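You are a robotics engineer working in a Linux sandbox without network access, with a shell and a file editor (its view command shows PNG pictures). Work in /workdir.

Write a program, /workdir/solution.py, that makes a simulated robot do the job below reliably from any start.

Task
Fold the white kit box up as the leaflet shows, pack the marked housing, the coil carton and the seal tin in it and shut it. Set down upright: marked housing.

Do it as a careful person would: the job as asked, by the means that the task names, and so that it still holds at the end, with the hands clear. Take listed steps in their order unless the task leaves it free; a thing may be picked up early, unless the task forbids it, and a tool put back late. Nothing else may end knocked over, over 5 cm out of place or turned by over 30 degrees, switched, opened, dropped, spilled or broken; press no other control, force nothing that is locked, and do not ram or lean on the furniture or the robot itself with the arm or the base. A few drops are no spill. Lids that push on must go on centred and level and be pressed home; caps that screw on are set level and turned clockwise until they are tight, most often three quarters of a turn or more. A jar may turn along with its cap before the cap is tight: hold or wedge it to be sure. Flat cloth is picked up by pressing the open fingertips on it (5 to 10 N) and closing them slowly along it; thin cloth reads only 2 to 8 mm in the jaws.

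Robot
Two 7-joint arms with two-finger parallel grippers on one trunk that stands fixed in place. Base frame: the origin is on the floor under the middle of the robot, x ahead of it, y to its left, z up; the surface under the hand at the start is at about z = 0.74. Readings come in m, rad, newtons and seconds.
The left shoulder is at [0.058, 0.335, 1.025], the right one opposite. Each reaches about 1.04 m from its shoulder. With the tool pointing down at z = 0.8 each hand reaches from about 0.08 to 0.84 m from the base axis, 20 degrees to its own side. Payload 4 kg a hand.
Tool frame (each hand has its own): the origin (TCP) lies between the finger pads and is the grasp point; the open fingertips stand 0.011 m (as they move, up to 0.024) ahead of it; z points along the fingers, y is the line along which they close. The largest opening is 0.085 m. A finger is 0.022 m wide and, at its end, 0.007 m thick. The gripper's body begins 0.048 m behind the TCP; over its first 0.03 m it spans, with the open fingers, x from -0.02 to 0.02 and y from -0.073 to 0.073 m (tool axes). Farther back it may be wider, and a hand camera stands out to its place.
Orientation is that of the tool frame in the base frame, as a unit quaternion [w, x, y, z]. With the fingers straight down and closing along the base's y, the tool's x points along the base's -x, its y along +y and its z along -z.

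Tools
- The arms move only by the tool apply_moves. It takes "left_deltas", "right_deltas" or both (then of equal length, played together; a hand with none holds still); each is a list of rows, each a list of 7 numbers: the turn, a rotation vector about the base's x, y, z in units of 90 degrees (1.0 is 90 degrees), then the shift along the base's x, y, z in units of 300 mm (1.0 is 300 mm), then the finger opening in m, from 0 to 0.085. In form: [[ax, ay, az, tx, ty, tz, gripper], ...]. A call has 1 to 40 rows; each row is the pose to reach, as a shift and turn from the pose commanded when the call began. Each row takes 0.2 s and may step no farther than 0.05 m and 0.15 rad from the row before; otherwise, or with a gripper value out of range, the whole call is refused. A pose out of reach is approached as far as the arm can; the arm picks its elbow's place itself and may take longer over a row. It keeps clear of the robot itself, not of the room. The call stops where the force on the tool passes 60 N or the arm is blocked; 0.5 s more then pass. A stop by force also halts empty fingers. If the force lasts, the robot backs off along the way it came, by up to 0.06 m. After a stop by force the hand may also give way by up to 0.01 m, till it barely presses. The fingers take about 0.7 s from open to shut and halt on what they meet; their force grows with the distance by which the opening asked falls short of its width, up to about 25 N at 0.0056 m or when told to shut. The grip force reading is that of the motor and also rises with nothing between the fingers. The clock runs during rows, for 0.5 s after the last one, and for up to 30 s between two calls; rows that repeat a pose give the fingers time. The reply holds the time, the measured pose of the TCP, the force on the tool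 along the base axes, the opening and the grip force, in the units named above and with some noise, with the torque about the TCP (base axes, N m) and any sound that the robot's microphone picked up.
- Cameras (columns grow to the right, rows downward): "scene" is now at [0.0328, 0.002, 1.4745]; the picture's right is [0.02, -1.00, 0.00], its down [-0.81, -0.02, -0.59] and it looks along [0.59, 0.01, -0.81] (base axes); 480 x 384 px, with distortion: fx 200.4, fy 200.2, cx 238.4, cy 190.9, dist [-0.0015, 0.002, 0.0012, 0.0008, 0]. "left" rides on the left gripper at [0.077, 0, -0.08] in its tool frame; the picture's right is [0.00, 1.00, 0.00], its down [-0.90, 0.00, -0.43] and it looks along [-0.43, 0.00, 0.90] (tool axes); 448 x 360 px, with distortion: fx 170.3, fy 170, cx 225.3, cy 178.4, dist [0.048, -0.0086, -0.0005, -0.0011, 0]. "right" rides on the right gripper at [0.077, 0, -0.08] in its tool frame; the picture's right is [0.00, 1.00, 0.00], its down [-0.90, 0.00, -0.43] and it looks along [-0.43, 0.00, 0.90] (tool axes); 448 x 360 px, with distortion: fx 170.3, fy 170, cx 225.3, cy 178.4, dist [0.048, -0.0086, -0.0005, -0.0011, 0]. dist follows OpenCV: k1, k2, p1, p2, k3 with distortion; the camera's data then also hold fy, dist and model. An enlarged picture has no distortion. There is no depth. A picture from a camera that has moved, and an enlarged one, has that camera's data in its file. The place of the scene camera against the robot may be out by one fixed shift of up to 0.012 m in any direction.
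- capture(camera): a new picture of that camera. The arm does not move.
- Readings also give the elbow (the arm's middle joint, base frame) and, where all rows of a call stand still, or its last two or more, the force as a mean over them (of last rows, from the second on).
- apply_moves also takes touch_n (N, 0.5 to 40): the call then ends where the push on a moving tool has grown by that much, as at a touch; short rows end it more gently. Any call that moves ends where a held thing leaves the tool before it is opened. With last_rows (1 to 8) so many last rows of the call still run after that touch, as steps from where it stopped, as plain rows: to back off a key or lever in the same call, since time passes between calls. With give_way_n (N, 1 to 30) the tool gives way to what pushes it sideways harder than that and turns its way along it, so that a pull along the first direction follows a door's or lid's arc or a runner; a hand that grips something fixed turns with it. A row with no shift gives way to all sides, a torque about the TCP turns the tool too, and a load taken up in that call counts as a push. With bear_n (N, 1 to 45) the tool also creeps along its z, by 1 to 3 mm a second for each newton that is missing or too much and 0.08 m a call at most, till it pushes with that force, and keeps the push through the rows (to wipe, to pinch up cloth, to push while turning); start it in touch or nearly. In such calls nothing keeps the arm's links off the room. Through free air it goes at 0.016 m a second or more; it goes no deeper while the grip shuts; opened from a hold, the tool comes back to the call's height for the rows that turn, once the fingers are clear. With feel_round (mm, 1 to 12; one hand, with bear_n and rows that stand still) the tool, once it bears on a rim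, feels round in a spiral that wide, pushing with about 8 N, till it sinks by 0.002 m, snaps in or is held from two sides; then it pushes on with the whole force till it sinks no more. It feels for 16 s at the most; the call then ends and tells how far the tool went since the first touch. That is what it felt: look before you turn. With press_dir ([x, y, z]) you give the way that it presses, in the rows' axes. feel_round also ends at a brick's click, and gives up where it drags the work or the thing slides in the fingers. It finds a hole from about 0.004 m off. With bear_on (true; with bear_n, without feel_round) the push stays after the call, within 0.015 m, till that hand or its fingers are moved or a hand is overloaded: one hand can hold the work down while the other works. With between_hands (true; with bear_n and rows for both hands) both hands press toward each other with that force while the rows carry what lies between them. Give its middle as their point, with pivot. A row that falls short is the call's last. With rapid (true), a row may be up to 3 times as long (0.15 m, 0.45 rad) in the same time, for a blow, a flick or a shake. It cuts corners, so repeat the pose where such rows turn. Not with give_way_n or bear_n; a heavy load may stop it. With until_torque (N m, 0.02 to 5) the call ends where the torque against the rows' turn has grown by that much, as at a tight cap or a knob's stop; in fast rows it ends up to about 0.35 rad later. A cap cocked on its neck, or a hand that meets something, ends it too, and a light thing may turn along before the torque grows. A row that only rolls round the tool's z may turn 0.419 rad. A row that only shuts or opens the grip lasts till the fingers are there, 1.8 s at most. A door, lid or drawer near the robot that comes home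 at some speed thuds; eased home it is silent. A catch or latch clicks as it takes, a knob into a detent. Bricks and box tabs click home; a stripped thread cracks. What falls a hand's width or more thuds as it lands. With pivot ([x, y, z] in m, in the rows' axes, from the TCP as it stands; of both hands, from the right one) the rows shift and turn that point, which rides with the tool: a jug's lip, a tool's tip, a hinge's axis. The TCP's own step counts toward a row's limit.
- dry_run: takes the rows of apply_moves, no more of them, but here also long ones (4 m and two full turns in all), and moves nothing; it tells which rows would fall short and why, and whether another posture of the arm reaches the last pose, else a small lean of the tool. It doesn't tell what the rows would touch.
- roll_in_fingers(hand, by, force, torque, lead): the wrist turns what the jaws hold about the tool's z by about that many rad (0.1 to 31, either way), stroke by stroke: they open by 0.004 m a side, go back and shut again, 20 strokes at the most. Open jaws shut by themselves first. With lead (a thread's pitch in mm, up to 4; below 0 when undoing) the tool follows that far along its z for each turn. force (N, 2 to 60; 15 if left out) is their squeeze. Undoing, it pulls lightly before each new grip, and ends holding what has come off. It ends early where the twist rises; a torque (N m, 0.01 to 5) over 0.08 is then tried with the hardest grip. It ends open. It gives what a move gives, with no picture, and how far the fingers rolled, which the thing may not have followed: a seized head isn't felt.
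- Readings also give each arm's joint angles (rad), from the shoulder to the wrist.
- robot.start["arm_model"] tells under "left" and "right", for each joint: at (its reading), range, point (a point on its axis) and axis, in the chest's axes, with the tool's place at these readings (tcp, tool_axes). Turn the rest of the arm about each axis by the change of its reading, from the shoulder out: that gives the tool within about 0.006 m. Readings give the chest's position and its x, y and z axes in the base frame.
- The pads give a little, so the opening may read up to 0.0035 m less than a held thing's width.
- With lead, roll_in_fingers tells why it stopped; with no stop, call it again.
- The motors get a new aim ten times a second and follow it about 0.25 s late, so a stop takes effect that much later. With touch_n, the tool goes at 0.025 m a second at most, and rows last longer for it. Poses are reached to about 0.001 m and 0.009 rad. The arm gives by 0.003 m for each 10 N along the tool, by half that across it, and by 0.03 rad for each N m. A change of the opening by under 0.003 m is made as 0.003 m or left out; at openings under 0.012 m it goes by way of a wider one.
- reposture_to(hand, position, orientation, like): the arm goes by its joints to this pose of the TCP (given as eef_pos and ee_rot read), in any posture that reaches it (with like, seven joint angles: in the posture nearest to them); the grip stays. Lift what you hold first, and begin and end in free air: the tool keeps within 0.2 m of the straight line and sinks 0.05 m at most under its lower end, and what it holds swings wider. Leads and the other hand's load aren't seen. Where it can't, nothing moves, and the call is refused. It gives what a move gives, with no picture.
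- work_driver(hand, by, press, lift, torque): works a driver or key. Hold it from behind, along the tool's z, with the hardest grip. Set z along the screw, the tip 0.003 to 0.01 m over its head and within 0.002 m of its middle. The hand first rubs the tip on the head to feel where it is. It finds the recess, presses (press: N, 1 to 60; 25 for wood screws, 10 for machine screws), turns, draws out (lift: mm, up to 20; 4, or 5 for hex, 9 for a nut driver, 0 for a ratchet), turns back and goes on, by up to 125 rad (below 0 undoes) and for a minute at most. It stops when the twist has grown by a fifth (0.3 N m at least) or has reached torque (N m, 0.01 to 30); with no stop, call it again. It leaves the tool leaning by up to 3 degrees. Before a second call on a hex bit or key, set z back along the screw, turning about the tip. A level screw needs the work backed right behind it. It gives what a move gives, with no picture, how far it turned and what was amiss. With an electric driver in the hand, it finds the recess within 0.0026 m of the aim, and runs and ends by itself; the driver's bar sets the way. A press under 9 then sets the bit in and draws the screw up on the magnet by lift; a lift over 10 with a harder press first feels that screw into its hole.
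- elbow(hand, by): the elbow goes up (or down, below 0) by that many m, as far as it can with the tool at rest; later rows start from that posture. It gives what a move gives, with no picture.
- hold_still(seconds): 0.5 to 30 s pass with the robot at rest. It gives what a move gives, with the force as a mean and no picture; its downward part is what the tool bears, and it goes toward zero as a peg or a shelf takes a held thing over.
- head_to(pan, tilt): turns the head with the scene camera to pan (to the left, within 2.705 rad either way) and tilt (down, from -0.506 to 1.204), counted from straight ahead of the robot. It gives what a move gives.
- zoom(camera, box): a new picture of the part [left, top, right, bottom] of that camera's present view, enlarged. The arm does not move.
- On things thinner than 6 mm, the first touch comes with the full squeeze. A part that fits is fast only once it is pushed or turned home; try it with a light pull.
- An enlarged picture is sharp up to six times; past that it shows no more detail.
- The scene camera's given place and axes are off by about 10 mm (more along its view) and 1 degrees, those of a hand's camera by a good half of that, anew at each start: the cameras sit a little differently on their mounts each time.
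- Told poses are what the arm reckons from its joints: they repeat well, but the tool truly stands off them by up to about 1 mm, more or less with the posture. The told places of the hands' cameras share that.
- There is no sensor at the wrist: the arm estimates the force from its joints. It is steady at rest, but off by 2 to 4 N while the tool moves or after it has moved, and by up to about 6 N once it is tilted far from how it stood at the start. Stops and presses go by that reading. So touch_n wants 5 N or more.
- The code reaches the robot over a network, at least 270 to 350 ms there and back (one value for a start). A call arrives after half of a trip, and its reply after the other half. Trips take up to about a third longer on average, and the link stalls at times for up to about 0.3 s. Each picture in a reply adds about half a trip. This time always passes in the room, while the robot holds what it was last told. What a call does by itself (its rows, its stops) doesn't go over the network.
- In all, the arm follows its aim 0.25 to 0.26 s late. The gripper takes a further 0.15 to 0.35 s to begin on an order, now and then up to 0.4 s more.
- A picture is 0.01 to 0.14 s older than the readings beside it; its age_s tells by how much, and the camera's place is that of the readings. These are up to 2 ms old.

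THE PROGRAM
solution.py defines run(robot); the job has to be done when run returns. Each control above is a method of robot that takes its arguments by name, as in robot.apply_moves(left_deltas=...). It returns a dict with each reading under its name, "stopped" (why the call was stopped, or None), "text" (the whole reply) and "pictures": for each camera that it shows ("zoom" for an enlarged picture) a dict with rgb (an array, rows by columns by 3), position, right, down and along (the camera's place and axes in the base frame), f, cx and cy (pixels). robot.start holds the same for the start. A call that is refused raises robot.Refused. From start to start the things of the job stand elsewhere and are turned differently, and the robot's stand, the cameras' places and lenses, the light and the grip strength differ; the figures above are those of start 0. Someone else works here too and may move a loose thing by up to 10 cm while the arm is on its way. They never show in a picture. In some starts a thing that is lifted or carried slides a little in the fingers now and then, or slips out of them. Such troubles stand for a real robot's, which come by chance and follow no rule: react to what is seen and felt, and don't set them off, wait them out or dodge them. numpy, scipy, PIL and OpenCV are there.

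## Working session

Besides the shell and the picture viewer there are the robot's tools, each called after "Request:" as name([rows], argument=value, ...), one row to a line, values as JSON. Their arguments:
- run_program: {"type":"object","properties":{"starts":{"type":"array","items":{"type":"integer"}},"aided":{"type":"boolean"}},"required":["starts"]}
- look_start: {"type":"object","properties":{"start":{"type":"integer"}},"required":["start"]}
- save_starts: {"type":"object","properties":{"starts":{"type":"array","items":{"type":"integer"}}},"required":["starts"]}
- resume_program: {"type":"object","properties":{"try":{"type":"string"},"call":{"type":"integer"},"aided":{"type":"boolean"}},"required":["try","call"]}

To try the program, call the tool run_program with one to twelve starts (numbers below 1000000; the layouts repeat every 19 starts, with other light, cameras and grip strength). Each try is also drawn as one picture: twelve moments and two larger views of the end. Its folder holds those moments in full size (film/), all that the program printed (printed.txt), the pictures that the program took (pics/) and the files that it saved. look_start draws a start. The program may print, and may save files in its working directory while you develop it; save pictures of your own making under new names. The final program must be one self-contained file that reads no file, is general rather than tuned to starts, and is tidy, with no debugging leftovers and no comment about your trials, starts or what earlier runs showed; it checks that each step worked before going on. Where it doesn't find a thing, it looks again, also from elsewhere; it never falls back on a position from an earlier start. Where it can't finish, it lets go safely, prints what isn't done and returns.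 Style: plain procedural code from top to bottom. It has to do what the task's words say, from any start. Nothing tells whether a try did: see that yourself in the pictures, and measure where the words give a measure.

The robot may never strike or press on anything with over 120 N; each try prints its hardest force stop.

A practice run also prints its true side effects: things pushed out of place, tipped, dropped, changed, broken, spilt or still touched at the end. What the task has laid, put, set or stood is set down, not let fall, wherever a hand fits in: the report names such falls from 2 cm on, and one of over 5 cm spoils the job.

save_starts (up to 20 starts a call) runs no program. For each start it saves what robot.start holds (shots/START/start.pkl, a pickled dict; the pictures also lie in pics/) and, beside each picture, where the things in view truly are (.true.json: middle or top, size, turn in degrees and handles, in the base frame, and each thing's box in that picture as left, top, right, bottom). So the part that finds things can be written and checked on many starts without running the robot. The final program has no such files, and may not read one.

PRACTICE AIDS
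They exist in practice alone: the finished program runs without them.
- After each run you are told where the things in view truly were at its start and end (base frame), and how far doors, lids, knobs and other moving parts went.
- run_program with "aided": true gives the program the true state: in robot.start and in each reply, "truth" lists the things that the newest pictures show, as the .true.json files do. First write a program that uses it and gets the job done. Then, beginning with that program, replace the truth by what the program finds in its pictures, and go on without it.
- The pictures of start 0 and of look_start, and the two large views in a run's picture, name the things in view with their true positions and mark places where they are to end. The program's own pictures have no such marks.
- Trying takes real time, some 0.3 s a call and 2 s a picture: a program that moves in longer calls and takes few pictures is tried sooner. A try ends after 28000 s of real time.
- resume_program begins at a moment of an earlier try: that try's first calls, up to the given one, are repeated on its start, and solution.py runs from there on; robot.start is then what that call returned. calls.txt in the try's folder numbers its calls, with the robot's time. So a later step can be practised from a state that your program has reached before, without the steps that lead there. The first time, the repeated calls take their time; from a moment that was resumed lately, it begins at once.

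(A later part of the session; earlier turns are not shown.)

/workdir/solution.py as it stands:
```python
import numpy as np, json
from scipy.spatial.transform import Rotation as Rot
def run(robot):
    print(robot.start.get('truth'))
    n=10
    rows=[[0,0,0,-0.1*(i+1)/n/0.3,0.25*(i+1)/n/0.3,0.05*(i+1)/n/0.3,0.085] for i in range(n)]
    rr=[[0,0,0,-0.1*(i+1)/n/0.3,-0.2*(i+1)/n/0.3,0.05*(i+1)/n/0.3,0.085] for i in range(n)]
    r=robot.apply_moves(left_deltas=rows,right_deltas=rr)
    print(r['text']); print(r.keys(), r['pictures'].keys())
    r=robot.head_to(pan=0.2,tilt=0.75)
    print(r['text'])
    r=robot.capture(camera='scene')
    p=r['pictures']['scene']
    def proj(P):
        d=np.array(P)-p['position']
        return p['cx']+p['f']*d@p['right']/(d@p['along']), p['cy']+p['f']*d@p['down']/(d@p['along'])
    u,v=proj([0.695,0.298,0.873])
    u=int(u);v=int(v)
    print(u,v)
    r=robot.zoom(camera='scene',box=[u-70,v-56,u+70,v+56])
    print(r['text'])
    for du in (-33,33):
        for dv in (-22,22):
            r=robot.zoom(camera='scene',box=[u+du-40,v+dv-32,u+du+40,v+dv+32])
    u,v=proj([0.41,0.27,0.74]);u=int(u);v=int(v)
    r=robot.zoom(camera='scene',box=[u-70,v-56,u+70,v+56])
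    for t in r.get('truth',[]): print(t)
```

Request:
run_program(starts=[2], aided=true)

```text
start 2: the program ran to its end; ended at 8 s after 9 calls; force stops 0; side effects: none; picture: runs/002_start2/film.png
truly, at the start (base frame, m): white kit box middle [0.402, 0.226, 0.741], turned -9.0 degrees; marked housing middle [0.545, -0.005, 0.756], turned -150.0 degrees; white kit box inside top [0.403, 0.227, 0.743], turned -9.0 degrees; coil carton middle [0.263, 0.018, 0.755], turned 80.0 degrees; seal tin middle [0.271, -0.143, 0.75], turned 60.0 degrees; leaflet middle [0.695, 0.298, 0.873], turned -85.0 degrees; white kit box right lid wing middle [0.519, 0.374, 0.741], turned to 0.0 degrees (shut 90.0, open 0.0); white kit box right back ear middle [0.517, 0.292, 0.741], turned to 0.0 degrees (shut 90.0, open 0.0); white kit box lid middle [0.427, 0.385, 0.741], turned to -0.0 degrees (shut 90.0, open 0.0); white kit box lid flap middle [0.438, 0.458, 0.741], turned to 0.0 degrees (shut 90.0, open 0.0); white kit box back wall middle [0.415, 0.308, 0.741], turned to -0.0 degrees (shut 90.0, open 0.0); white kit box right side middle [0.504, 0.21, 0.741], turned to 0.0 degrees (shut 90.0, open 0.0); white kit box left lid wing middle [0.336, 0.402, 0.741], turned to 0.0 degrees (shut 90.0, open 0.0); red air hose middle [0.41, -0.335, 0.743]; white kit box left back ear middle [0.313, 0.323, 0.741], turned to 0.0 degrees (shut 90.0, open 0.0); white kit box right front ear middle [0.491, 0.126, 0.741], turned to -0.0 degrees (shut 90.0, open 0.0)
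truly, at the end (base frame, m): white kit box middle [0.402, 0.226, 0.741], turned -9.0 degrees; marked housing middle [0.545, -0.005, 0.756], turned -150.0 degrees; white kit box inside top [0.403, 0.227, 0.743], turned -9.0 degrees; coil carton middle [0.263, 0.018, 0.755], turned 80.0 degrees; seal tin middle [0.271, -0.143, 0.75], turned 60.0 degrees; red air hose middle [0.41, -0.335, 0.743]; red plug middle [0.291, -0.365, 0.747], turned -90.0 degrees; red plug middle [0.291, -0.305, 0.747], turned -90.0 degrees; yellow plug middle [0.291, -0.425, 0.747], turned -90.0 degrees; white kit box lid flap middle [0.438, 0.458, 0.741], turned to 0.0 degrees (shut 90.0, open 0.0); folded work t-shirt middle [0.428, 0.888, 0.77], turned -89.0 degrees; white kit box left lid wing middle [0.336, 0.402, 0.741], turned to 0.0 degrees (shut 90.0, open 0.0); white kit box lid middle [0.427, 0.385, 0.741], turned to -0.0 degrees (shut 90.0, open 0.0); folded work t-shirt middle [0.435, 0.891, 0.751], turned -91.0 degrees; white kit box right lid wing middle [0.519, 0.374, 0.741], turned to 0.0 degrees (shut 90.0, open 0.0); white kit box back wall middle [0.415, 0.308, 0.741], turned to -0.0 degrees (shut 90.0, open 0.0)
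truly, parts that move: white kit box right lid wing turns from 90 (shut) to 0 (open) degrees: 0 at the start, 0 to 0 on the way, 0 at the end; white kit box right back ear turns from 90 (shut) to 0 (open) degrees: 0 at the start, 0 to 0 on the way, 0 at the end; white kit box lid turns from 90 (shut) to 0 (open) degrees: -0 at the start, -0 to -0 on the way, -0 at the end; white kit box lid flap turns from 90 (shut) to 0 (open) degrees: 0 at the start, 0 to 0 on the way, 0 at the end; white kit box back wall turns from 90 (shut) to 0 (open) degrees: -0 at the start, -0 to -0 on the way, -0 at the end; white kit box right side turns from 90 (shut) to 0 (open) degrees: 0 at the start, 0 to 0 on the way, 0 at the end; white kit box left lid wing turns from 90 (shut) to 0 (open) degrees: 0 at the start, 0 to 0 on the way, 0 at the end; white kit box left back ear turns from 90 (shut) to 0 (open) degrees: 0 at the start, 0 to 0 on the way, 0 at the end
': 0, 'foot_top_z': [0.74, 0.743]}
{'name': 'marked housing', 'centre': [0.545, -0.005, 0.756], 'size': [0.06, 0.028, 0.032], 'yaw': -150.0, 'tilt': 0, 'foot_top_z': [0.74, 0.772]}
{'name': 'white kit box inside', 'top': [0.403, 0.227, 0.743], 'size': [0.136, 0.086], 'yaw': -9.0}
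{'name': 'coil carton', 'centre': [0.263, 0.018, 0.755], 'size': [0.05, 0.036, 0.03], 'yaw': 80.0, 'tilt': 0, 'foot_top_z': [0.74, 0.77]}
{'name': 'seal tin', 'centre': [0.271, -0.143, 0.75], 'size': [0.048, 0.048, 0.021], 'yaw': 60.0, 'tilt': 0, 'foot_top_z': [0.74, 0.761]}
{'name': 'red air hose', 'centre': [0.41, -0.335, 0.743], 'corners': [[0.313, -0.305, 0.747], [0.313, -0.365, 0.747], [0.48, -0.361, 0.742], [0.486, -0.316, 0.742]], 'top_z': 0.747}
{'name': 'red plug', 'centre': [0.291, -0.365, 0.747], 'size': [0.016, 0.014, 0.047], 'yaw': -90.0, 'tilt': 90, 'foot_top_z': [0.74, 0.754]}
{'name': 'red plug', 'centre': [0.291, -0.305, 0.747], 'size': [0.016, 0.014, 0.047], 'yaw': -90.0, 'tilt': 90, 'foot_top_z': [0.74, 0.754]}
{'name': 'yellow plug', 'centre': [0.291, -0.425, 0.747], 'size': [0.016, 0.014, 0.047], 'yaw': -90.0, 'tilt': 90, 'foot_top_z': [0.74, 0.754]}
{'name': 'white kit box lid flap', 'centre': [0.438, 0.458, 0.741], 'handles': [[0.44, 0.467, 0.741]], 'moves': 'turns', 'axis': [0.99, -0.15, 0.0], 'pivot': [0.436, 0.441, 0.741], 'now': 0.0, 'shut_open': [90.0, 0.0]}
{'name': 'folded work t-shirt', 'centre': [0.428, 0.888, 0.77], 'size': [0.286, 0.372, 0.02], 'yaw': -89.0, 'tilt': 0, 'foot_top_z': [0.758, 0.783]}
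{'name': 'white kit box left lid wing', 'centre': [0.336, 0.402, 0.741], 'handles': [[0.326, 0.413, 0.741]], 'moves': 'turns', 'axis': [0.15, 0.99, 0.0], 'pivot': [0.351, 0.397, 0.741], 'now': 0.0, 'shut_open': [90.0, 0.0]}
{'name': 'white kit box lid', 'centre': [0.427, 0.385, 0.741], 'moves': 'turns', 'axis': [0.99, -0.15, 0.0], 'pivot': [0.418, 0.329, 0.741], 'now': -0.0, 'shut_open': [90.0, 0.0]}
{'name': 'folded work t-shirt', 'centre': [0.435, 0.891, 0.751], 'size': [0.286, 0.372, 0.02], 'yaw': -91.0, 'tilt': 0, 'foot_top_z': [0.738, 0.763]}
{'name': 'white kit box right lid wing', 'centre': [0.519, 0.374, 0.741], 'handles': [[0.532, 0.381, 0.741]], 'moves': 'turns', 'axis': [-0.15, -0.99, 0.0], 'pivot': [0.503, 0.373, 0.741], 'now': 0.0, 'shut_open': [90.0, 0.0]}
{'name': 'white kit box back wall', 'centre': [0.415, 0.308, 0.741], 'moves': 'turns', 'axis': [0.99, -0.15, 0.0], 'pivot': [0.412, 0.287, 0.741], 'now': -0.0, 'shut_open': [90.0, 0.0]}
```

```bash
cd /workdir; ls -R runs/002_start2; cat runs/002_start2/calls.txt; head -c 5000 runs/002_start2/printed.txt | tail -c 2000
```

```text
runs/002_start2:
calls.txt
film
film.png
pics
printed.txt
solution.py

runs/002_start2/film:
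00_0s.png
01_0s.png
02_0s.png
03_5s.png
04_5s.png
05_5s.png
06_5s.png
07_5s.png
08_5s.png
09_8s.png
10_8s.png
11_8s.png

runs/002_start2/pics:
000_left.json
000_left.png
000_right.json
000_right.png
000_scene.json
000_scene.png
003_scene.json
003_scene.png
004_zoom.json
004_zoom.png
005_zoom.json
005_zoom.png
006_zoom.json
006_zoom.png
007_zoom.json
007_zoom.png
008_zoom.json
008_zoom.png
009_zoom.json
009_zoom.png
1 2.9 s apply_moves
2 4.4 s head_to
3 4.8 s capture
4 5.2 s zoom
5 5.7 s zoom
6 6.2 s zoom
7 6.7 s zoom
8 7.2 s zoom
9 7.6 s zoom
-1.4, 0.0, 0.7]
left_torque: [-0.15, -0.29, 0.03]
left_gripper_width: 0.0851
left_grasp_force: 0.1
left_joint angles: [-0.03, 0.579, 1.169, 1.388, -0.531, 1.511, -1.977]
left_elbow: [0.2949, 0.3461, 1.3739]
right_eef_pos: [0.4196, -0.3582, 1.0494]
right_ee_rot: [0.001, -0.001, 1.0, 0.001]
right_wrist_force: [-0.8, -0.6, -1.1]
right_torque: [0.15, -0.18, 0.09]
right_gripper_width: 0.0851
right_grasp_force: 0.1
right_joint angles: [-0.735, 0.208, -0.789, 1.682, 0.15, 1.312, 3.061]
right_elbow: [0.1162, -0.3901, 1.4381]
left joints allow a turn about the tool's z of: [5.585, -1.396]
right joints allow a turn about the tool's z of: [6.283, 0.0]
chest position: [-0.0001, -0.0, 1.0248]
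chest axes: [[1.0, 0.0, 0.0], [0.0, 1.0, 0.0], [0.0, 0.0, 1.0]]
head pan, tilt: [-0.136, 1.143]
dict_keys(['stopped', 'text', 't', 'left_eef_pos', 'left_ee_rot', 'left_wrist_force', 'left_torque', 'left_gripper_width', 'left_grasp_force', 'left_joint angles', 'left_elbow', 'right_eef_pos', 'right_ee_rot', 'right_wrist_force', 'right_torque', 'right_gripper_width', 'right_grasp_force', 'right_joint angles', 'right_elbow', "left joints allow a turn about the tool's z of", "right joints allow a turn about the tool's z of", 'chest position', 'chest axes', 'head pan, tilt', 'truth', 'pictures']) dict_keys([])
t: 4.4
left_eef_pos: [0.4245, 0.6319, 1.0431]
left_ee_rot: [0.002, -0.001, 1.0, 0.0]
left_wrist_force: [-1.5, 0.0, 0.7]
left_torque: [-0.15, -0.31, 0.04]
left_gripper_width: 0.0851
left_grasp_force: 0.1
left_joint angles: [-0.028, 0.578, 1.169, 1.389, -0.531, 1.511, -1.977]
left_elbow: [0.294, 0.346, 1.3739]
right_eef_pos: [0.4196, -0.358, 1.0493]
right_ee_rot: [0.001, -0.001, 1.0, 0.0]
right_wrist_force: [-0.9, -0.7, -0.9]
right_torque: [0.16, -0.2, 0.09]
right_gripper_width: 0.0851
right_grasp_force: 0.1
right_joint angles: [-0.731, 0.208, -0.789, 1.682, 0.152, 1.312, 3.06]
right_elbow: [0.116, -0.39, 1.437]
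chest position: [-0.0001, -0.0001, 1.0248]
chest axes: [[1.0, 0.0, 0.0], [0.0, 1.
```

View /workdir/runs/002_start2/pics/004_zoom.png

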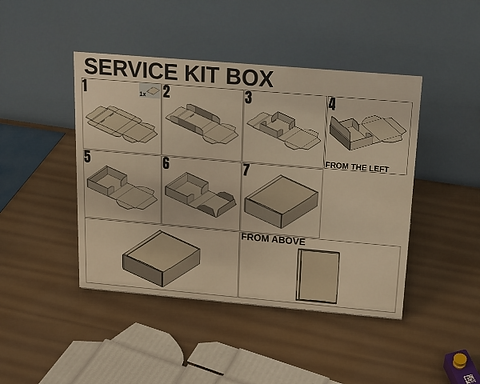

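```bash
cd /workdir; python3 -c "
import cv2,numpy as np
d='runs/002_start2/pics/'
I=[cv2.imread(d+f'00{i}_zoom.png') for i in (5,6,7,8)]
print(I[0].shape)
cv2.imwrite('pics/leaflet.png',np.vstack([np.hstack([I[0],I[2]]),np.hstack([I[1],I[3]])]))
"
```

```text
(384, 480, 3)
```

View /workdir/pics/leaflet.png

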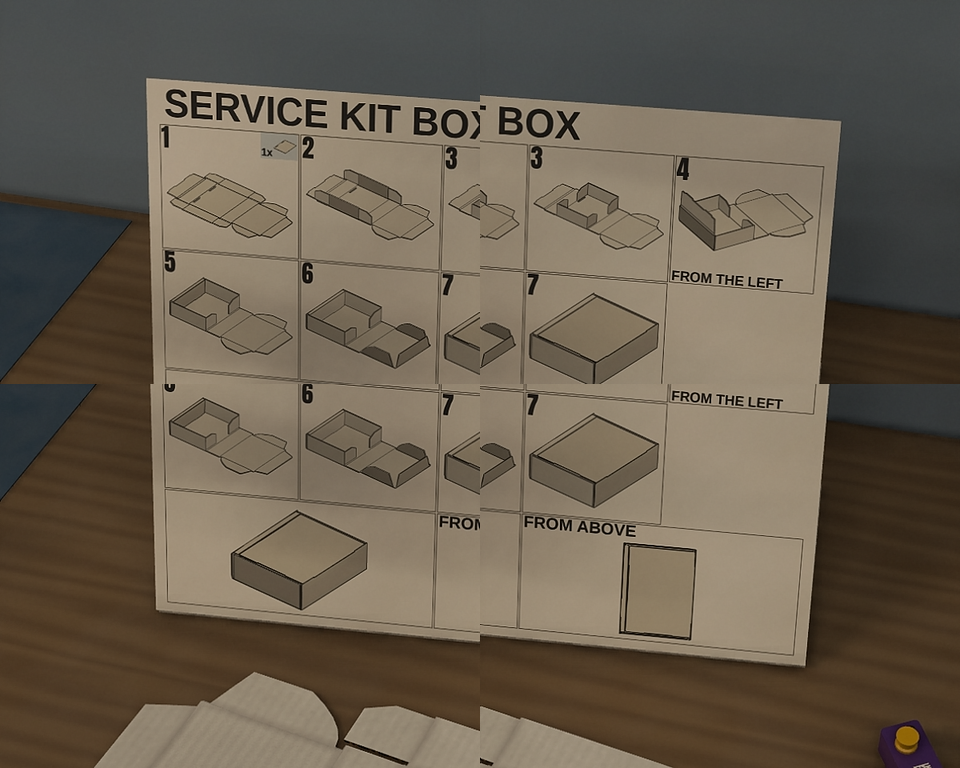

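View /workdir/runs/002_start2/pics/009_zoom.png

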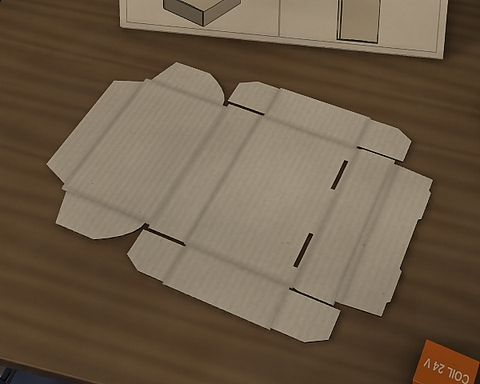

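View /workdir/runs/002_start2/film.png

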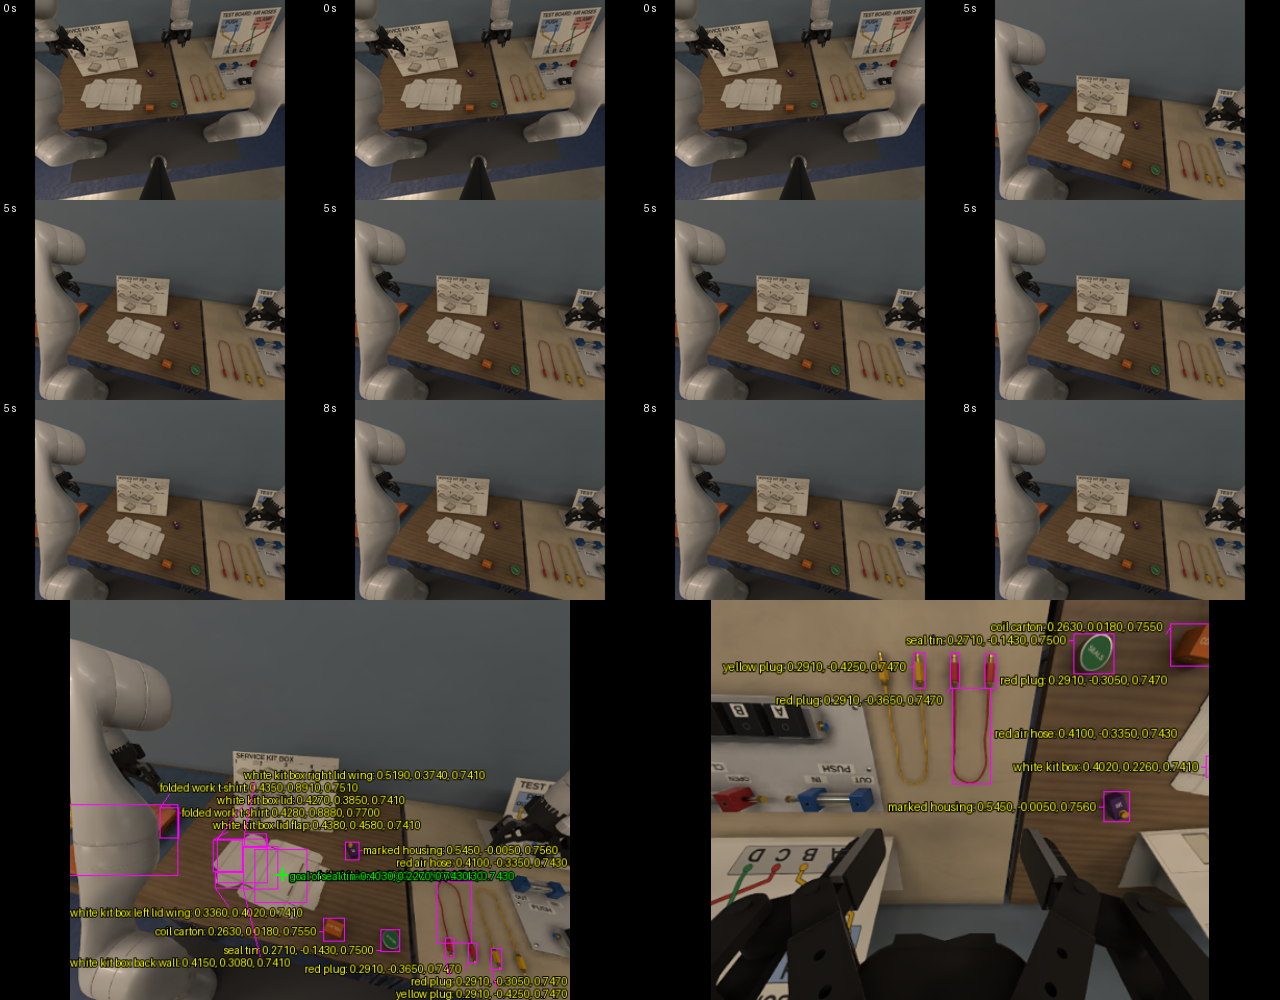

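```bash
cd /workdir; cat > geo.py <<'EOF'
import json,glob,numpy as np
from collections import defaultdict
D=defaultdict(list)
for s in range(19):
    th={}
    for c in ['scene','left','right']:
        for t in json.load(open(f'shots/{s}/pics/000_{c}.true.json'))['things']:
            th[t['name']]=t
    b=th['white kit box']; a=np.radians(b['yaw']); c=np.array(b['centre'])
    R=np.array([[np.cos(a),-np.sin(a),0],[np.sin(a),np.cos(a),0],[0,0,1]])
    for n,t in th.items():
        if 'moves' in t:
            h=t.get('handles',[[np.nan]*3])[0]
            D[n].append(np.r_[(np.array(t['centre'])-c)@R*1000,(np.array(t['pivot'])-c)@R*1000,np.array(t['axis'])@R,(np.array(h)-c)@R*1000, t['shut_open']])
np.set_printoptions(precision=1,suppress=True,linewidth=200)
for n in sorted(D):
    A=np.array(D[n]); m=A.mean(0)
    print(f'{n[14:]:16s}',len(A),'centre',m[:2],'pivot',m[3:5],'axis',m[6:8],'handle',m[9:11],m[12:], 'sd',A.std(0)[3:5])
EOF
python3 geo.py
```

```text
back wall        19 centre [-0.1 83.4] pivot [ 0.1 61.7] axis [ 1. -0.] handle [nan nan] [90.  0.] sd [0.5 0.4]
front wall       18 centre [ -0.2 -83.2] pivot [ -0.2 -61.5] axis [-1.  0.] handle [nan nan] [90.  0.] sd [0.5 0.4]
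inner wall       10 centre [  -0.1 -132.6] pivot [  -0.1 -111.3] axis [-1.  0.] handle [  -0.1 -145.7] [90.  0.] sd [0.7 0.2]
left back ear    10 centre [-103.    82.5] pivot [-103.8   58.1] axis [1. 0.] handle [-94.2 100.9] [90.  0.] sd [0.6 0.5]
left front ear   6 centre [-103.  -85.] pivot [-103.6  -58.1] axis [-1.  0.] handle [ -94.2 -106.1] [90.  0.] sd [0.5 0.6]
left lid wing    5 centre [-93.2 163.7] pivot [-77.4 161.3] axis [-0.  1.] handle [-104.6  173.3] [90.  0.] sd [0.5 0.4]
left side        11 centre [-103.2    0.1] pivot [-81.6   0.2] axis [0. 1.] handle [nan nan] [90.  0.] sd [0.4 0.6]
lid              15 centre [ -0.  161.3] pivot [  0.1 104.6] axis [1. 0.] handle [nan nan] [90.  0.] sd [0.6 0.4]
lid flap         9 centre [ -0.4 234.9] pivot [ -0.2 217.8] axis [1. 0.] handle [ -0.2 244.7] [90.  0.] sd [0.7 0.3]
right back ear   18 centre [103.   82.6] pivot [103.8  58.3] axis [ 1. -0.] handle [ 98.9 100.6] [90.  0.] sd [0.5 0.6]
right front ear  17 centre [102.9 -85.3] pivot [103.8 -58.3] axis [-1.  0.] handle [  98.5 -106.1] [90.  0.] sd [0.5 0.6]
right lid wing   15 centre [ 93.  163.9] pivot [ 77.3 161.3] axis [-0. -1.] handle [104.3 173.5] [90.  0.] sd [0.7 0.6]
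right side       18 centre [103.   -0.1] pivot [81.5 -0. ] axis [-0. -1.] handle [nan nan] [90.  0.] sd [0.5 0.6]
wall top         15 centre [  -0.3 -108. ] pivot [  -0.3 -104.5] axis [-1.  0.] handle [nan nan] [90.  0.] sd [0.6 0.4]
```

```bash
cd /workdir; python3 -c "import mujoco" ; python3 -c "import matplotlib"; python3 -c "import scipy,cv2,numpy;print(scipy.__version__,cv2.__version__,numpy.__version__)"; which gcc g++ cc
mkdir -p dev; cat > dev/lib.py <<'EOF'
import numpy as np, cv2
from scipy.spatial.transform import Rotation as Rot
np.set_printoptions(precision=4, suppress=True, linewidth=200)
S = {}
HANDS = ('left', 'right')
def quat(q): return Rot.from_quat([q[1], q[2], q[3], q[0]])
def meas(h): return np.array(S['r'][h + '_eef_pos']), quat(S['r'][h + '_ee_rot'])
def sync(hands=HANDS):
    for h in hands:
        p, R = meas(h)
        S[h] = [p, R, S[h][2] if h in S else min(0.085, max(0, S['r'][h + '_gripper_width']))]
def init(robot):
    S.clear(); S['robot'] = robot; S['r'] = robot.start; sync()
def rows_for(paths, step, turn):
    n = max(len(p) for p in paths.values())
    out = {h: [] for h in paths}
    cur = {h: tuple(S[h]) for h in paths}
    for i in range(n):
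        nxt = {h: paths[h][min(i, len(paths[h]) - 1)] for h in paths}
        k = 1
        for h in paths:
            k = max(k, int(np.ceil(np.linalg.norm(nxt[h][0] - cur[h][0]) / step - 1e-9)), int(np.ceil((nxt[h][1] * cur[h][1].inv()).magnitude() / turn - 1e-9)))
        for h in paths:
            w = (nxt[h][1] * cur[h][1].inv()).as_rotvec()
            for j in range(1, k + 1):
                out[h].append((cur[h][0] + (nxt[h][0] - cur[h][0]) * j / k, Rot.from_rotvec(w * j / k) * cur[h][1], nxt[h][2]))
        cur = nxt
    return out
def move(step=0.035, turn=0.13, **kw):
    paths = {h: kw.pop(h) for h in HANDS if h in kw}
    paths = {h: (p if isinstance(p, list) else [p]) for h, p in paths.items()}
    rows = rows_for(paths, step, turn)
    n = len(next(iter(rows.values())))
    i = 0
    while i < n:
        j = i + 1
        while j < min(n, i + 40) and all((rows[h][j][1] * S[h][1].inv()).magnitude() < 2.8 for h in rows): j += 1
        args = {h + '_deltas': [[float(v) for v in np.r_[(R * S[h][1].inv()).as_rotvec() / (np.pi / 2), (p - S[h][0]) / 0.3, g]] for p, R, g in rows[h][i:j]] for h in rows}
        r = S['r'] = S['robot'].apply_moves(**args, **kw)
        for h in rows: S[h] = list(rows[h][j - 1])
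        if r['stopped']:
            print('STOPPED', r['stopped'])
            sync(rows.keys())
            return r
        i = j
    return r
def down(yaw):
    return Rot.from_euler('z', yaw, degrees=True) * Rot.from_euler('y', 180, degrees=True)
def V(*a): return np.array(a, float)
def project(p, P):
    d = np.asarray(P) - p['position']
    return np.stack([p['cx'] + p['f'] * (d @ p['right']) / (d @ p['along']), p['cy'] + p.get('fy', p['f']) * (d @ p['down']) / (d @ p['along'])], -1)
def zoom_at(cam, P, half, ref=None):
    ref = ref or S['robot'].capture(camera=cam)['pictures'][cam]
    u, v = project(ref, P)
    H, W = ref['rgb'].shape[:2]
    hv = half * H / W
    u = min(max(u, half), W - half); v = min(max(v, hv), H - hv)
    r = S['robot'].zoom(camera=cam, box=[int(u - half), int(v - hv), int(u + half), int(v + hv)])
    return r
EOF
cat > dev/e1.py <<'EOF'
def run(robot):
    init(robot)
    move(left=(V(0.50,0.20,0.95),down(0),0.085), right=(V(0.40,-0.3,1.0),down(0),0.085))
    print(S['r']['text'])
    # camera straight down over the blank
    Rc=Rot.from_euler('y',25.5,degrees=True)*down(0)
    def cam_at(P): return (np.array(P)-Rc.apply([0.077,0,-0.08]),Rc,0.085)
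    for y in (0.08,0.2,0.33):
        move(left=cam_at([0.47,y,0.97]))
        r=robot.capture(camera='left')
        for du in (-55,55):
            r=robot.zoom(camera='left',box=[225+du-70,165-70,225+du+70,165+42][:4])
    Rc=Rot.from_euler('y',-20,degrees=True)*down(0)
    move(left=cam_at([0.5,0.034,1.05]))
    ref=robot.capture(camera='left')['pictures']['left']
    for y in (0.14,0.034,-0.07):
        for z in (0.93,0.86):
            zoom_at('left',[0.76,y,z],45,ref)
    for t in r['truth']: print(t)
EOF
cat dev/lib.py dev/e1.py > solution.py
```

```text
1.16.1 4.12.0 2.3.5Traceback (most recent call last):
  File "<string>", line 1, in <module>
    import matplotlib
ModuleNotFoundError: No module named 'matplotlib'
which: no gcc in (/usr/local/sbin:/usr/local/bin:/usr/sbin:/usr/bin:/sbin:/bin)
which: no g++ in (/usr/local/sbin:/usr/local/bin:/usr/sbin:/usr/bin:/sbin:/bin)
which: no cc in (/usr/local/sbin:/usr/local/bin:/usr/sbin:/usr/bin:/sbin:/bin)
```

Request:
run_program(starts=[12], aided=true)

```text
start 12: the program ran to its end; ended at 17 s after 21 calls; force stops 0; side effects: none; picture: runs/003_start12/film.png
truly, at the start (base frame, m): white kit box middle [0.454, 0.152, 0.741], turned -3.0 degrees; marked housing middle [0.461, -0.198, 0.756], turned 101.0 degrees; white kit box inside top [0.454, 0.153, 0.743], turned -3.0 degrees; coil carton middle [0.374, -0.121, 0.755], turned 73.0 degrees; seal tin middle [0.57, -0.194, 0.75], turned -49.0 degrees; white kit box right side middle [0.557, 0.147, 0.741], turned to 0.0 degrees (shut 90.0, open 0.0); white kit box right front ear middle [0.553, 0.062, 0.741], turned to -0.0 degrees (shut 90.0, open 0.0); white kit box front wall middle [0.45, 0.069, 0.741], turned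 to -0.0 degrees (shut 90.0, open 0.0); white kit box right back ear middle [0.561, 0.229, 0.741], turned to 0.0 degrees (shut 90.0, open 0.0); white kit box wall top middle [0.449, 0.044, 0.741], turned to -0.0 degrees (shut 90.0, open 0.0); white kit box back wall middle [0.458, 0.235, 0.741], turned to -0.0 degrees (shut 90.0, open 0.0); white kit box inner wall middle [0.448, 0.019, 0.741], turned to 0.0 degrees (shut 90.0, open 0.0); white kit box left side middle [0.351, 0.157, 0.741], turned to 0.0 degrees (shut 90.0, open 0.0); leaflet middle [0.769, 0.034, 0.873], turned -96.0 degrees; white kit box right lid wing middle [0.555, 0.311, 0.741], turned to 0.0 degrees (shut 90.0, open 0.0); white kit box left front ear middle [0.347, 0.072, 0.741], turned to -0.0 degrees (shut 90.0, open 0.0)
truly, at the end (base frame, m): white kit box middle [0.454, 0.152, 0.741], turned -3.0 degrees; marked housing middle [0.461, -0.198, 0.756], turned 101.0 degrees; white kit box inside top [0.454, 0.153, 0.743], turned -3.0 degrees; coil carton middle [0.374, -0.121, 0.755], turned 73.0 degrees; seal tin middle [0.57, -0.194, 0.75], turned -49.0 degrees; leaflet middle [0.769, 0.034, 0.873], turned -96.0 degrees; white kit box right front ear middle [0.553, 0.062, 0.741], turned to -0.0 degrees (shut 90.0, open 0.0); red plug middle [0.341, -0.405, 0.747], turned -90.0 degrees; white kit box right side middle [0.557, 0.147, 0.741], turned to 0.0 degrees (shut 90.0, open 0.0); red air hose middle [0.46, -0.435, 0.743]; white kit box wall top middle [0.449, 0.044, 0.741], turned to -0.0 degrees (shut 90.0, open 0.0); white kit box inner wall middle [0.448, 0.019, 0.741], turned to 0.0 degrees (shut 90.0, open 0.0); white kit box front wall middle [0.45, 0.069, 0.741], turned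 to -0.0 degrees (shut 90.0, open 0.0); red plug middle [0.341, -0.465, 0.747], turned -90.0 degrees; white kit box right back ear middle [0.561, 0.229, 0.741], turned to 0.0 degrees (shut 90.0, open 0.0); yellow plug middle [0.341, -0.525, 0.747], turned -90.0 degrees
truly, parts that move: white kit box right side turns from 90 (shut) to 0 (open) degrees: 0 at the start, 0 to 0 on the way, 0 at the end; white kit box right front ear turns from 90 (shut) to 0 (open) degrees: -0 at the start, -0 to -0 on the way, -0 at the end; white kit box front wall turns from 90 (shut) to 0 (open) degrees: -0 at the start, -0 to -0 on the way, -0 at the end; white kit box right back ear turns from 90 (shut) to 0 (open) degrees: 0 at the start, 0 to 0 on the way, 0 at the end; white kit box wall top turns from 90 (shut) to 0 (open) degrees: -0 at the start, -0 to -0 on the way, -0 at the end; white kit box back wall turns from 90 (shut) to 0 (open) degrees: -0 at the start, -0 to -0 on the way, -0 at the end; white kit box inner wall turns from 90 (shut) to 0 (open) degrees: 0 at the start, 0 to 0 on the way, 0 at the end; white kit box left side turns from 90 (shut) to 0 (open) degrees: 0 at the start, 0 to 0 on the way, 0 at the end
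.153, 0.743], 'size': [0.136, 0.086], 'yaw': -3.0}
{'name': 'coil carton', 'centre': [0.374, -0.121, 0.755], 'size': [0.05, 0.036, 0.03], 'yaw': 73.0, 'tilt': 0, 'foot_top_z': [0.74, 0.77]}
{'name': 'seal tin', 'centre': [0.57, -0.194, 0.75], 'size': [0.048, 0.048, 0.021], 'yaw': -49.0, 'tilt': 0, 'foot_top_z': [0.74, 0.761]}
{'name': 'white kit box lid', 'centre': [0.462, 0.313, 0.741], 'moves': 'turns', 'axis': [1.0, -0.05, 0.0], 'pivot': [0.459, 0.256, 0.741], 'now': -0.0, 'shut_open': [90.0, 0.0]}
{'name': 'white kit box right lid wing', 'centre': [0.555, 0.311, 0.741], 'handles': [[0.566, 0.32, 0.741]], 'moves': 'turns', 'axis': [-0.05, -1.0, 0.0], 'pivot': [0.539, 0.309, 0.741], 'now': 0.0, 'shut_open': [90.0, 0.0]}
{'name': 'white kit box lid flap', 'centre': [0.465, 0.386, 0.741], 'handles': [[0.466, 0.396, 0.741]], 'moves': 'turns', 'axis': [1.0, -0.05, 0.0], 'pivot': [0.465, 0.369, 0.741], 'now': 0.0, 'shut_open': [90.0, 0.0]}
{'name': 'white kit box back wall', 'centre': [0.458, 0.235, 0.741], 'moves': 'turns', 'axis': [1.0, -0.05, 0.0], 'pivot': [0.457, 0.213, 0.741], 'now': -0.0, 'shut_open': [90.0, 0.0]}
{'name': 'white kit box right back ear', 'centre': [0.561, 0.229, 0.741], 'handles': [[0.558, 0.248, 0.741]], 'moves': 'turns', 'axis': [1.0, -0.05, 0.0], 'pivot': [0.561, 0.205, 0.741], 'now': 0.0, 'shut_open': [90.0, 0.0]}
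{'name': 'white kit box left lid wing', 'centre': [0.369, 0.32, 0.741], 'handles': [[0.359, 0.33, 0.741]], 'moves': 'turns', 'axis': [0.05, 1.0, 0.0], 'pivot': [0.385, 0.317, 0.741], 'now': 0.0, 'shut_open': [90.0, 0.0]}
{'name': 'white kit box left back ear', 'centre': [0.355, 0.239, 0.741], 'handles': [[0.365, 0.257, 0.741]], 'moves': 'turns', 'axis': [1.0, -0.05, 0.0], 'pivot': [0.353, 0.215, 0.741], 'now': 0.0, 'shut_open': [90.0, 0.0]}
{'name': 'white kit box right side', 'centre': [0.557, 0.147, 0.741], 'moves': 'turns', 'axis': [-0.05, -1.0, 0.0], 'pivot': [0.536, 0.148, 0.741], 'now': 0.0, 'shut_open': [90.0, 0.0]}
{'name': 'white kit box left side', 'centre': [0.351, 0.157, 0.741], 'moves': 'turns', 'axis': [0.05, 1.0, 0.0], 'pivot': [0.373, 0.156, 0.741], 'now': 0.0, 'shut_open': [90.0, 0.0]}
{'name': 'red plug', 'centre': [0.341, -0.405, 0.747], 'size': [0.016, 0.014, 0.047], 'yaw': -90.0, 'tilt': 90, 'foot_top_z': [0.74, 0.754]}
{'name': 'white kit box front wall', 'centre': [0.45, 0.069, 0.741], 'moves': 'turns', 'axis': [-1.0, 0.05, 0.0], 'pivot': [0.451, 0.09, 0.741], 'now': -0.0, 'shut_open': [90.0, 0.0]}
```

```bash
cd /workdir; python3 -c "import mujoco; print(mujoco.__version__)"; ls runs/003_start12/pics/*.png; cat runs/003_start12/pics/004_zoom.json; python3 -c "
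import cv2,numpy as np,glob
d='runs/003_start12/pics/'
F=sorted(glob.glob(d+'*zoom.png'))
I=[cv2.imread(f) for f in F]
print([i.shape for i in I])
cv2.imwrite('pics/a.png',np.vstack([np.hstack(I[6:12:2]),np.hstack(I[7:12:2])]))
"
```

```text
3.10.0
runs/003_start12/pics/000_left.png
runs/003_start12/pics/000_right.png
runs/003_start12/pics/000_scene.png
runs/003_start12/pics/003_left.png
runs/003_start12/pics/004_zoom.png
runs/003_start12/pics/005_zoom.png
runs/003_start12/pics/008_left.png
runs/003_start12/pics/009_zoom.png
runs/003_start12/pics/010_zoom.png
runs/003_start12/pics/012_left.png
runs/003_start12/pics/013_zoom.png
runs/003_start12/pics/014_zoom.png
runs/003_start12/pics/017_left.png
runs/003_start12/pics/018_zoom.png
runs/003_start12/pics/019_zoom.png
runs/003_start12/pics/020_zoom.png
runs/003_start12/pics/021_zoom.png
runs/003_start12/pics/022_zoom.png
runs/003_start12/pics/023_zoom.png
{"position": [0.4699, 0.0791, 0.9701], "right": [-0.0015, 1.0, 0.0038], "down": [1.0, 0.0015, 0.0015], "along": [0.0015, 0.0038, -1.0], "f": 549.2, "cx": 397.2, "cy": 266.1, "age_s": 0.045}[(358, 448, 3), (358, 448, 3), (358, 448, 3), (358, 448, 3), (358, 448, 3), (358, 448, 3), (358, 448, 3), (358, 448, 3), (358, 448, 3), (358, 448, 3), (358, 448, 3), (358, 448, 3)]
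```

View /workdir/pics/a.png

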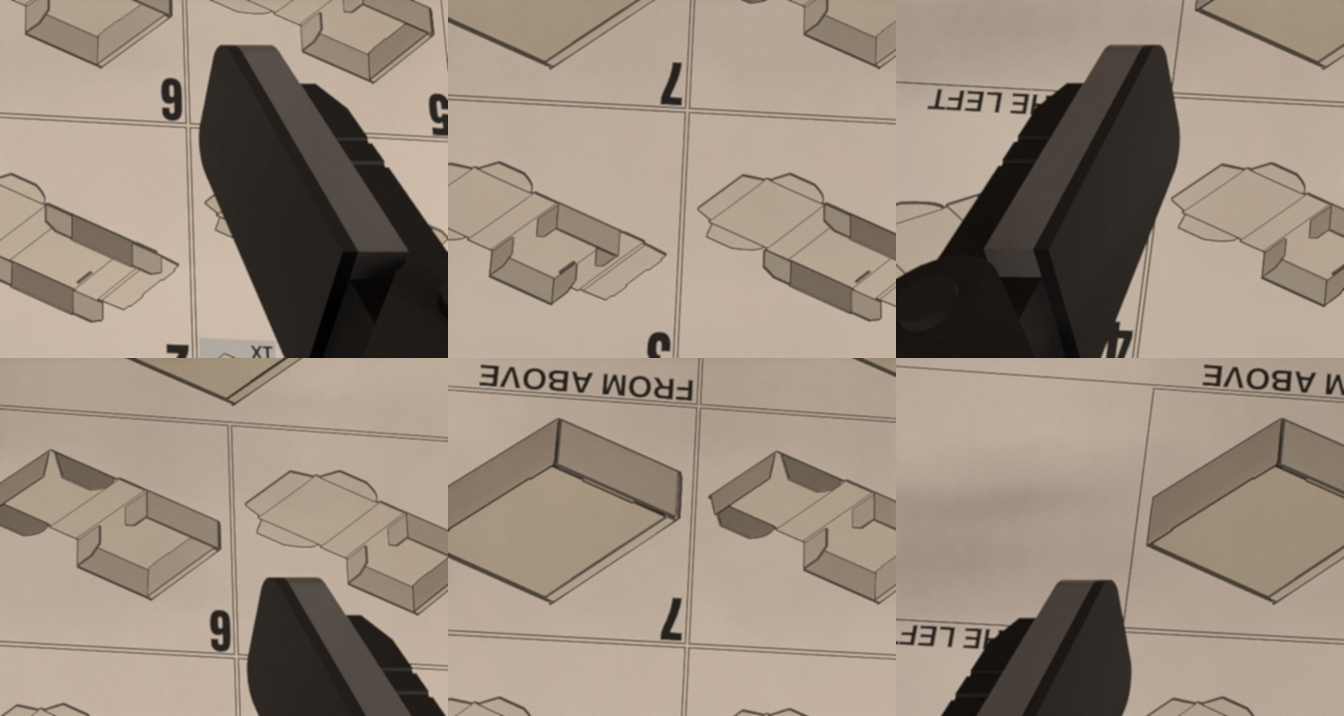

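```bash
cd /workdir; cat > dev/rect.py <<'EOF'
import cv2,numpy as np,glob,json
d='runs/003_start12/pics/'
F=sorted(glob.glob(d+'*zoom.png'))[:6]
a=np.radians(-2.8); c=np.array([0.454,0.152,0.743])
s=3.0
X,Y=np.meshgrid(np.arange(-140,140,1/s),np.arange(265,-170,-1/s))
P=np.stack([c[0]+(X*np.cos(a)-Y*np.sin(a))/1000,c[1]+(X*np.sin(a)+Y*np.cos(a))/1000,np.full_like(X,c[2])],-1)
out=np.zeros(X.shape+(3,),np.uint8); best=np.full(X.shape,1e9)
for f in F:
    p=json.load(open(f[:-3]+'json')); im=cv2.imread(f)
    D=P-np.array(p['position'])
    z=D@np.array(p['along'])
    u=p['cx']+p['f']*(D@np.array(p['right']))/z; v=p['cy']+p['f']*(D@np.array(p['down']))/z
    ok=(u>0)&(v>0)&(u<im.shape[1]-1)&(v<im.shape[0]-1)
    w=np.linalg.norm(D,axis=-1); m=ok&(w<best)
    out[m]=cv2.remap(im,u.astype('f'),v.astype('f'),cv2.INTER_CUBIC)[m]; best[m]=w[m]
for x in range(-140,141,20):
    cv2.line(out,(int((x+140)*s),0),(int((x+140)*s),12),(0,255,255),1); cv2.putText(out,str(x),(int((x+140)*s)-10,24),0,0.35,(0,255,255))
for y in range(-160,261,20):
    cv2.line(out,(0,int((265-y)*s)),(12,int((265-y)*s)),(0,255,255),1); cv2.putText(out,str(y),(14,int((265-y)*s)+4),0,0.35,(0,255,255))
cv2.imwrite('pics/a.png',out)
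EOF
python3 dev/rect.py
```

```text
(no output)
```

View /workdir/pics/a.png

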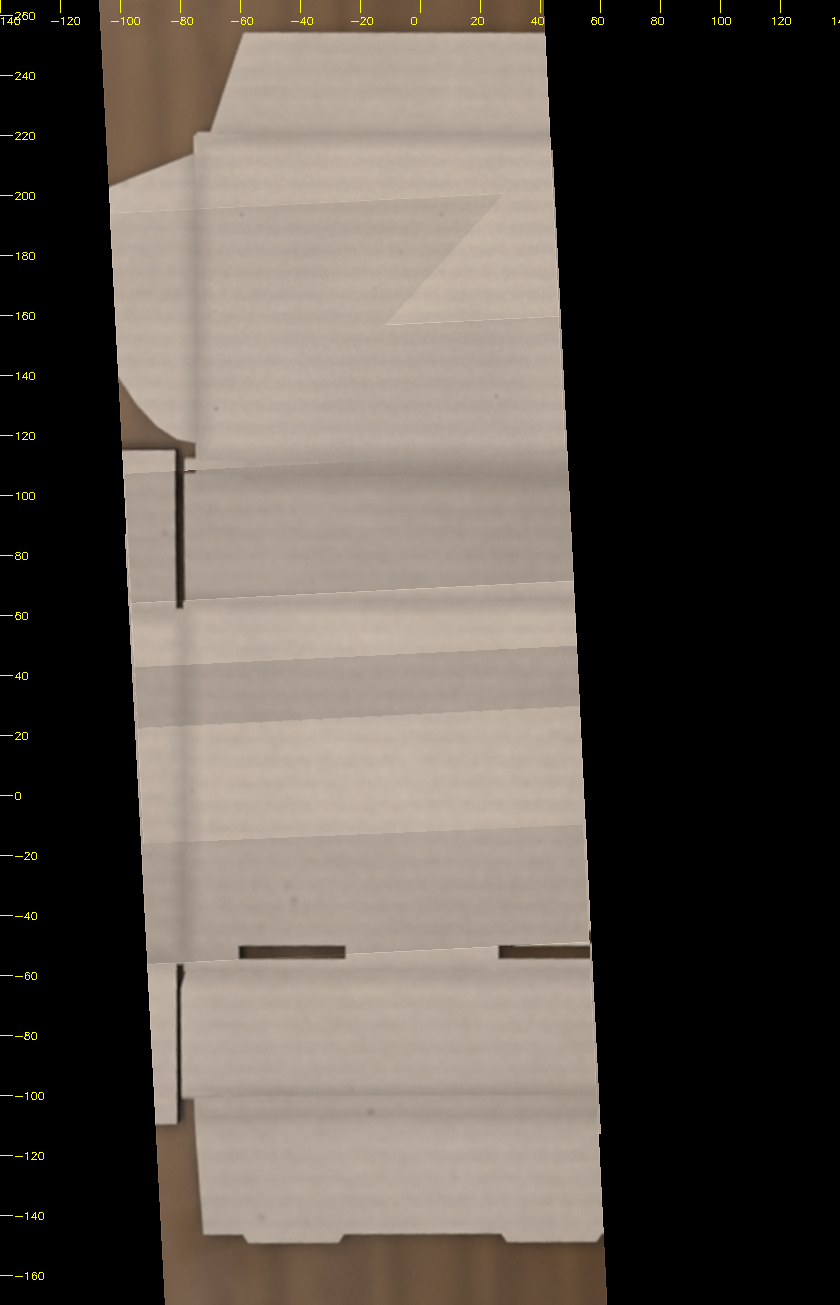

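```bash
cd /workdir; cat >> dev/lib.py <<'EOF'
LOG = []
def log(*a):
    LOG.append(' '.join(str(x) for x in a))
    open('log.txt', 'w').write('\n'.join(LOG) + '\n')
CAM = Rot.from_euler('y', 25.5, degrees=True)
def cam_at(P, R, g=0.085): return (np.array(P) - R.apply([0.077, 0, -0.08]), R, g)
EOF
cat > dev/e1.py <<'EOF'
def run(robot):
    init(robot)
    move(left=(V(0.50,0.20,0.95),down(0),0.085), right=(V(0.40,-0.3,1.0),down(0),0.085))
    Rc=CAM*down(0)
    move(left=cam_at([0.47,0.2,1.05],Rc))
    ref=robot.capture(camera='left')['pictures']['left']
    for y in (0.06,0.2,0.34):
        for x in (0.39,0.52):
            zoom_at('left',[x,y,0.743],56,ref)
    # view the right gripper from the left hand
    Rl=Rot.from_euler('x',-80,degrees=True)*down(90)
    Rl=Rot.from_euler('x',-65,degrees=True)*down(90)
    move(left=(V(0.45,0.25,0.95),down(0),0.085))
    move(left=(V(0.45,0.15,0.93),Rl,0.085), right=(V(0.45,-0.15,0.9),down(90),0.085))
    log(S['r']['text'])
    for g in (0.085,0.04,0.0):
        move(right=(S['right'][0],S['right'][1],g))
        ref=robot.capture(camera='left')['pictures']['left']
        zoom_at('left',S['right'][0]+[0,0,0.05],70,ref)
    move(right=(S['right'][0],down(0),0))
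    ref=robot.capture(camera='left')['pictures']['left']
    zoom_at('left',S['right'][0]+[0,0,0.08],100,ref)
    zoom_at('left',S['right'][0]+[0,0,0.0],38,ref)
    move(right=(S['right'][0],down(90),0))
    zoom_at('left',S['right'][0]+[0,0,0.0],38,ref)
    log(S['r']['text'])
EOF
cat dev/lib.py dev/e1.py > solution.py
```

```text
(no output)
```

Request:
run_program(starts=[12])

```text
start 12: the program ran to its end; ended at 29 s after 26 calls; force stops 0; side effects: none; picture: runs/004_start12/film.png
truly, at the start (base frame, m): white kit box middle [0.454, 0.152, 0.741], turned -3.0 degrees; marked housing middle [0.461, -0.198, 0.756], turned 101.0 degrees; white kit box inside top [0.454, 0.153, 0.743], turned -3.0 degrees; coil carton middle [0.374, -0.121, 0.755], turned 73.0 degrees; seal tin middle [0.57, -0.194, 0.75], turned -49.0 degrees; white kit box right side middle [0.557, 0.147, 0.741], turned to 0.0 degrees (shut 90.0, open 0.0); white kit box right front ear middle [0.553, 0.062, 0.741], turned to -0.0 degrees (shut 90.0, open 0.0); white kit box front wall middle [0.45, 0.069, 0.741], turned to -0.0 degrees (shut 90.0, open 0.0); white kit box right back ear middle [0.561, 0.229, 0.741], turned to 0.0 degrees (shut 90.0, open 0.0); white kit box wall top middle [0.449, 0.044, 0.741], turned to -0.0 degrees (shut 90.0, open 0.0); white kit box back wall middle [0.458, 0.235, 0.741], turned to -0.0 degrees (shut 90.0, open 0.0); white kit box inner wall middle [0.448, 0.019, 0.741], turned to 0.0 degrees (shut 90.0, open 0.0); white kit box left side middle [0.351, 0.157, 0.741], turned to 0.0 degrees (shut 90.0, open 0.0); leaflet middle [0.769, 0.034, 0.873], turned -96.0 degrees; white kit box right lid wing middle [0.555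, 0.311, 0.741], turned to 0.0 degrees (shut 90.0, open 0.0); white kit box left front ear middle [0.347, 0.072, 0.741], turned to -0.0 degrees (shut 90.0, open 0.0)
truly, at the end (base frame, m): white kit box middle [0.454, 0.152, 0.741], turned -3.0 degrees; marked housing middle [0.461, -0.198, 0.756], turned 101.0 degrees; white kit box inside top [0.454, 0.153, 0.743], turned -3.0 degrees; coil carton middle [0.374, -0.121, 0.755], turned 73.0 degrees; seal tin middle [0.57, -0.194, 0.75], turned -49.0 degrees; white kit box front wall middle [0.45, 0.069, 0.741], turned to -0.0 degrees (shut 90.0, open 0.0); white kit box back wall middle [0.458, 0.235, 0.741], turned to -0.0 degrees (shut 90.0, open 0.0); white kit box left side middle [0.351, 0.157, 0.741], turned to 0.0 degrees (shut 90.0, open 0.0); white kit box wall top middle [0.449, 0.044, 0.741], turned to -0.0 degrees (shut 90.0, open 0.0); white kit box right side middle [0.557, 0.147, 0.741], turned to 0.0 degrees (shut 90.0, open 0.0); white kit box left front ear middle [0.347, 0.072, 0.741], turned to -0.0 degrees (shut 90.0, open 0.0); white kit box left back ear middle [0.355, 0.239, 0.741], turned to 0.0 degrees (shut 90.0, open 0.0); white kit box inner wall middle [0.448, 0.019, 0.741], turned to 0.0 degrees (shut 90.0, open 0.0); white kit box right front ear middle [0.553, 0.062, 0.741], turned to -0.0 degrees (shut 90.0, open 0.0); white kit box right back ear middle [0.561, 0.229, 0.741], turned to 0.0 degrees (shut 90.0, open 0.0); white kit box lid middle [0.462, 0.313, 0.741], turned to -0.0 degrees (shut 90.0, open 0.0)
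truly, parts that move: white kit box right side turns from 90 (shut) to 0 (open) degrees: 0 at the start, 0 to 0 on the way, 0 at the end; white kit box right front ear turns from 90 (shut) to 0 (open) degrees: -0 at the start, -0 to -0 on the way, -0 at the end; white kit box front wall turns from 90 (shut) to 0 (open) degrees: -0 at the start, -0 to -0 on the way, -0 at the end; white kit box right back ear turns from 90 (shut) to 0 (open) degrees: 0 at the start, 0 to 0 on the way, 0 at the end; white kit box wall top turns from 90 (shut) to 0 (open) degrees: -0 at the start, -0 to -0 on the way, -0 at the end; white kit box back wall turns from 90 (shut) to 0 (open) degrees: -0 at the start, -0 to -0 on the way, -0 at the end; white kit box inner wall turns from 90 (shut) to 0 (open) degrees: 0 at the start, 0 to 0 on the way, 0 at the end; white kit box left side turns from 90 (shut) to 0 (open) degrees: 0 at the start, 0 to 0 on the way, 0 at the end
```

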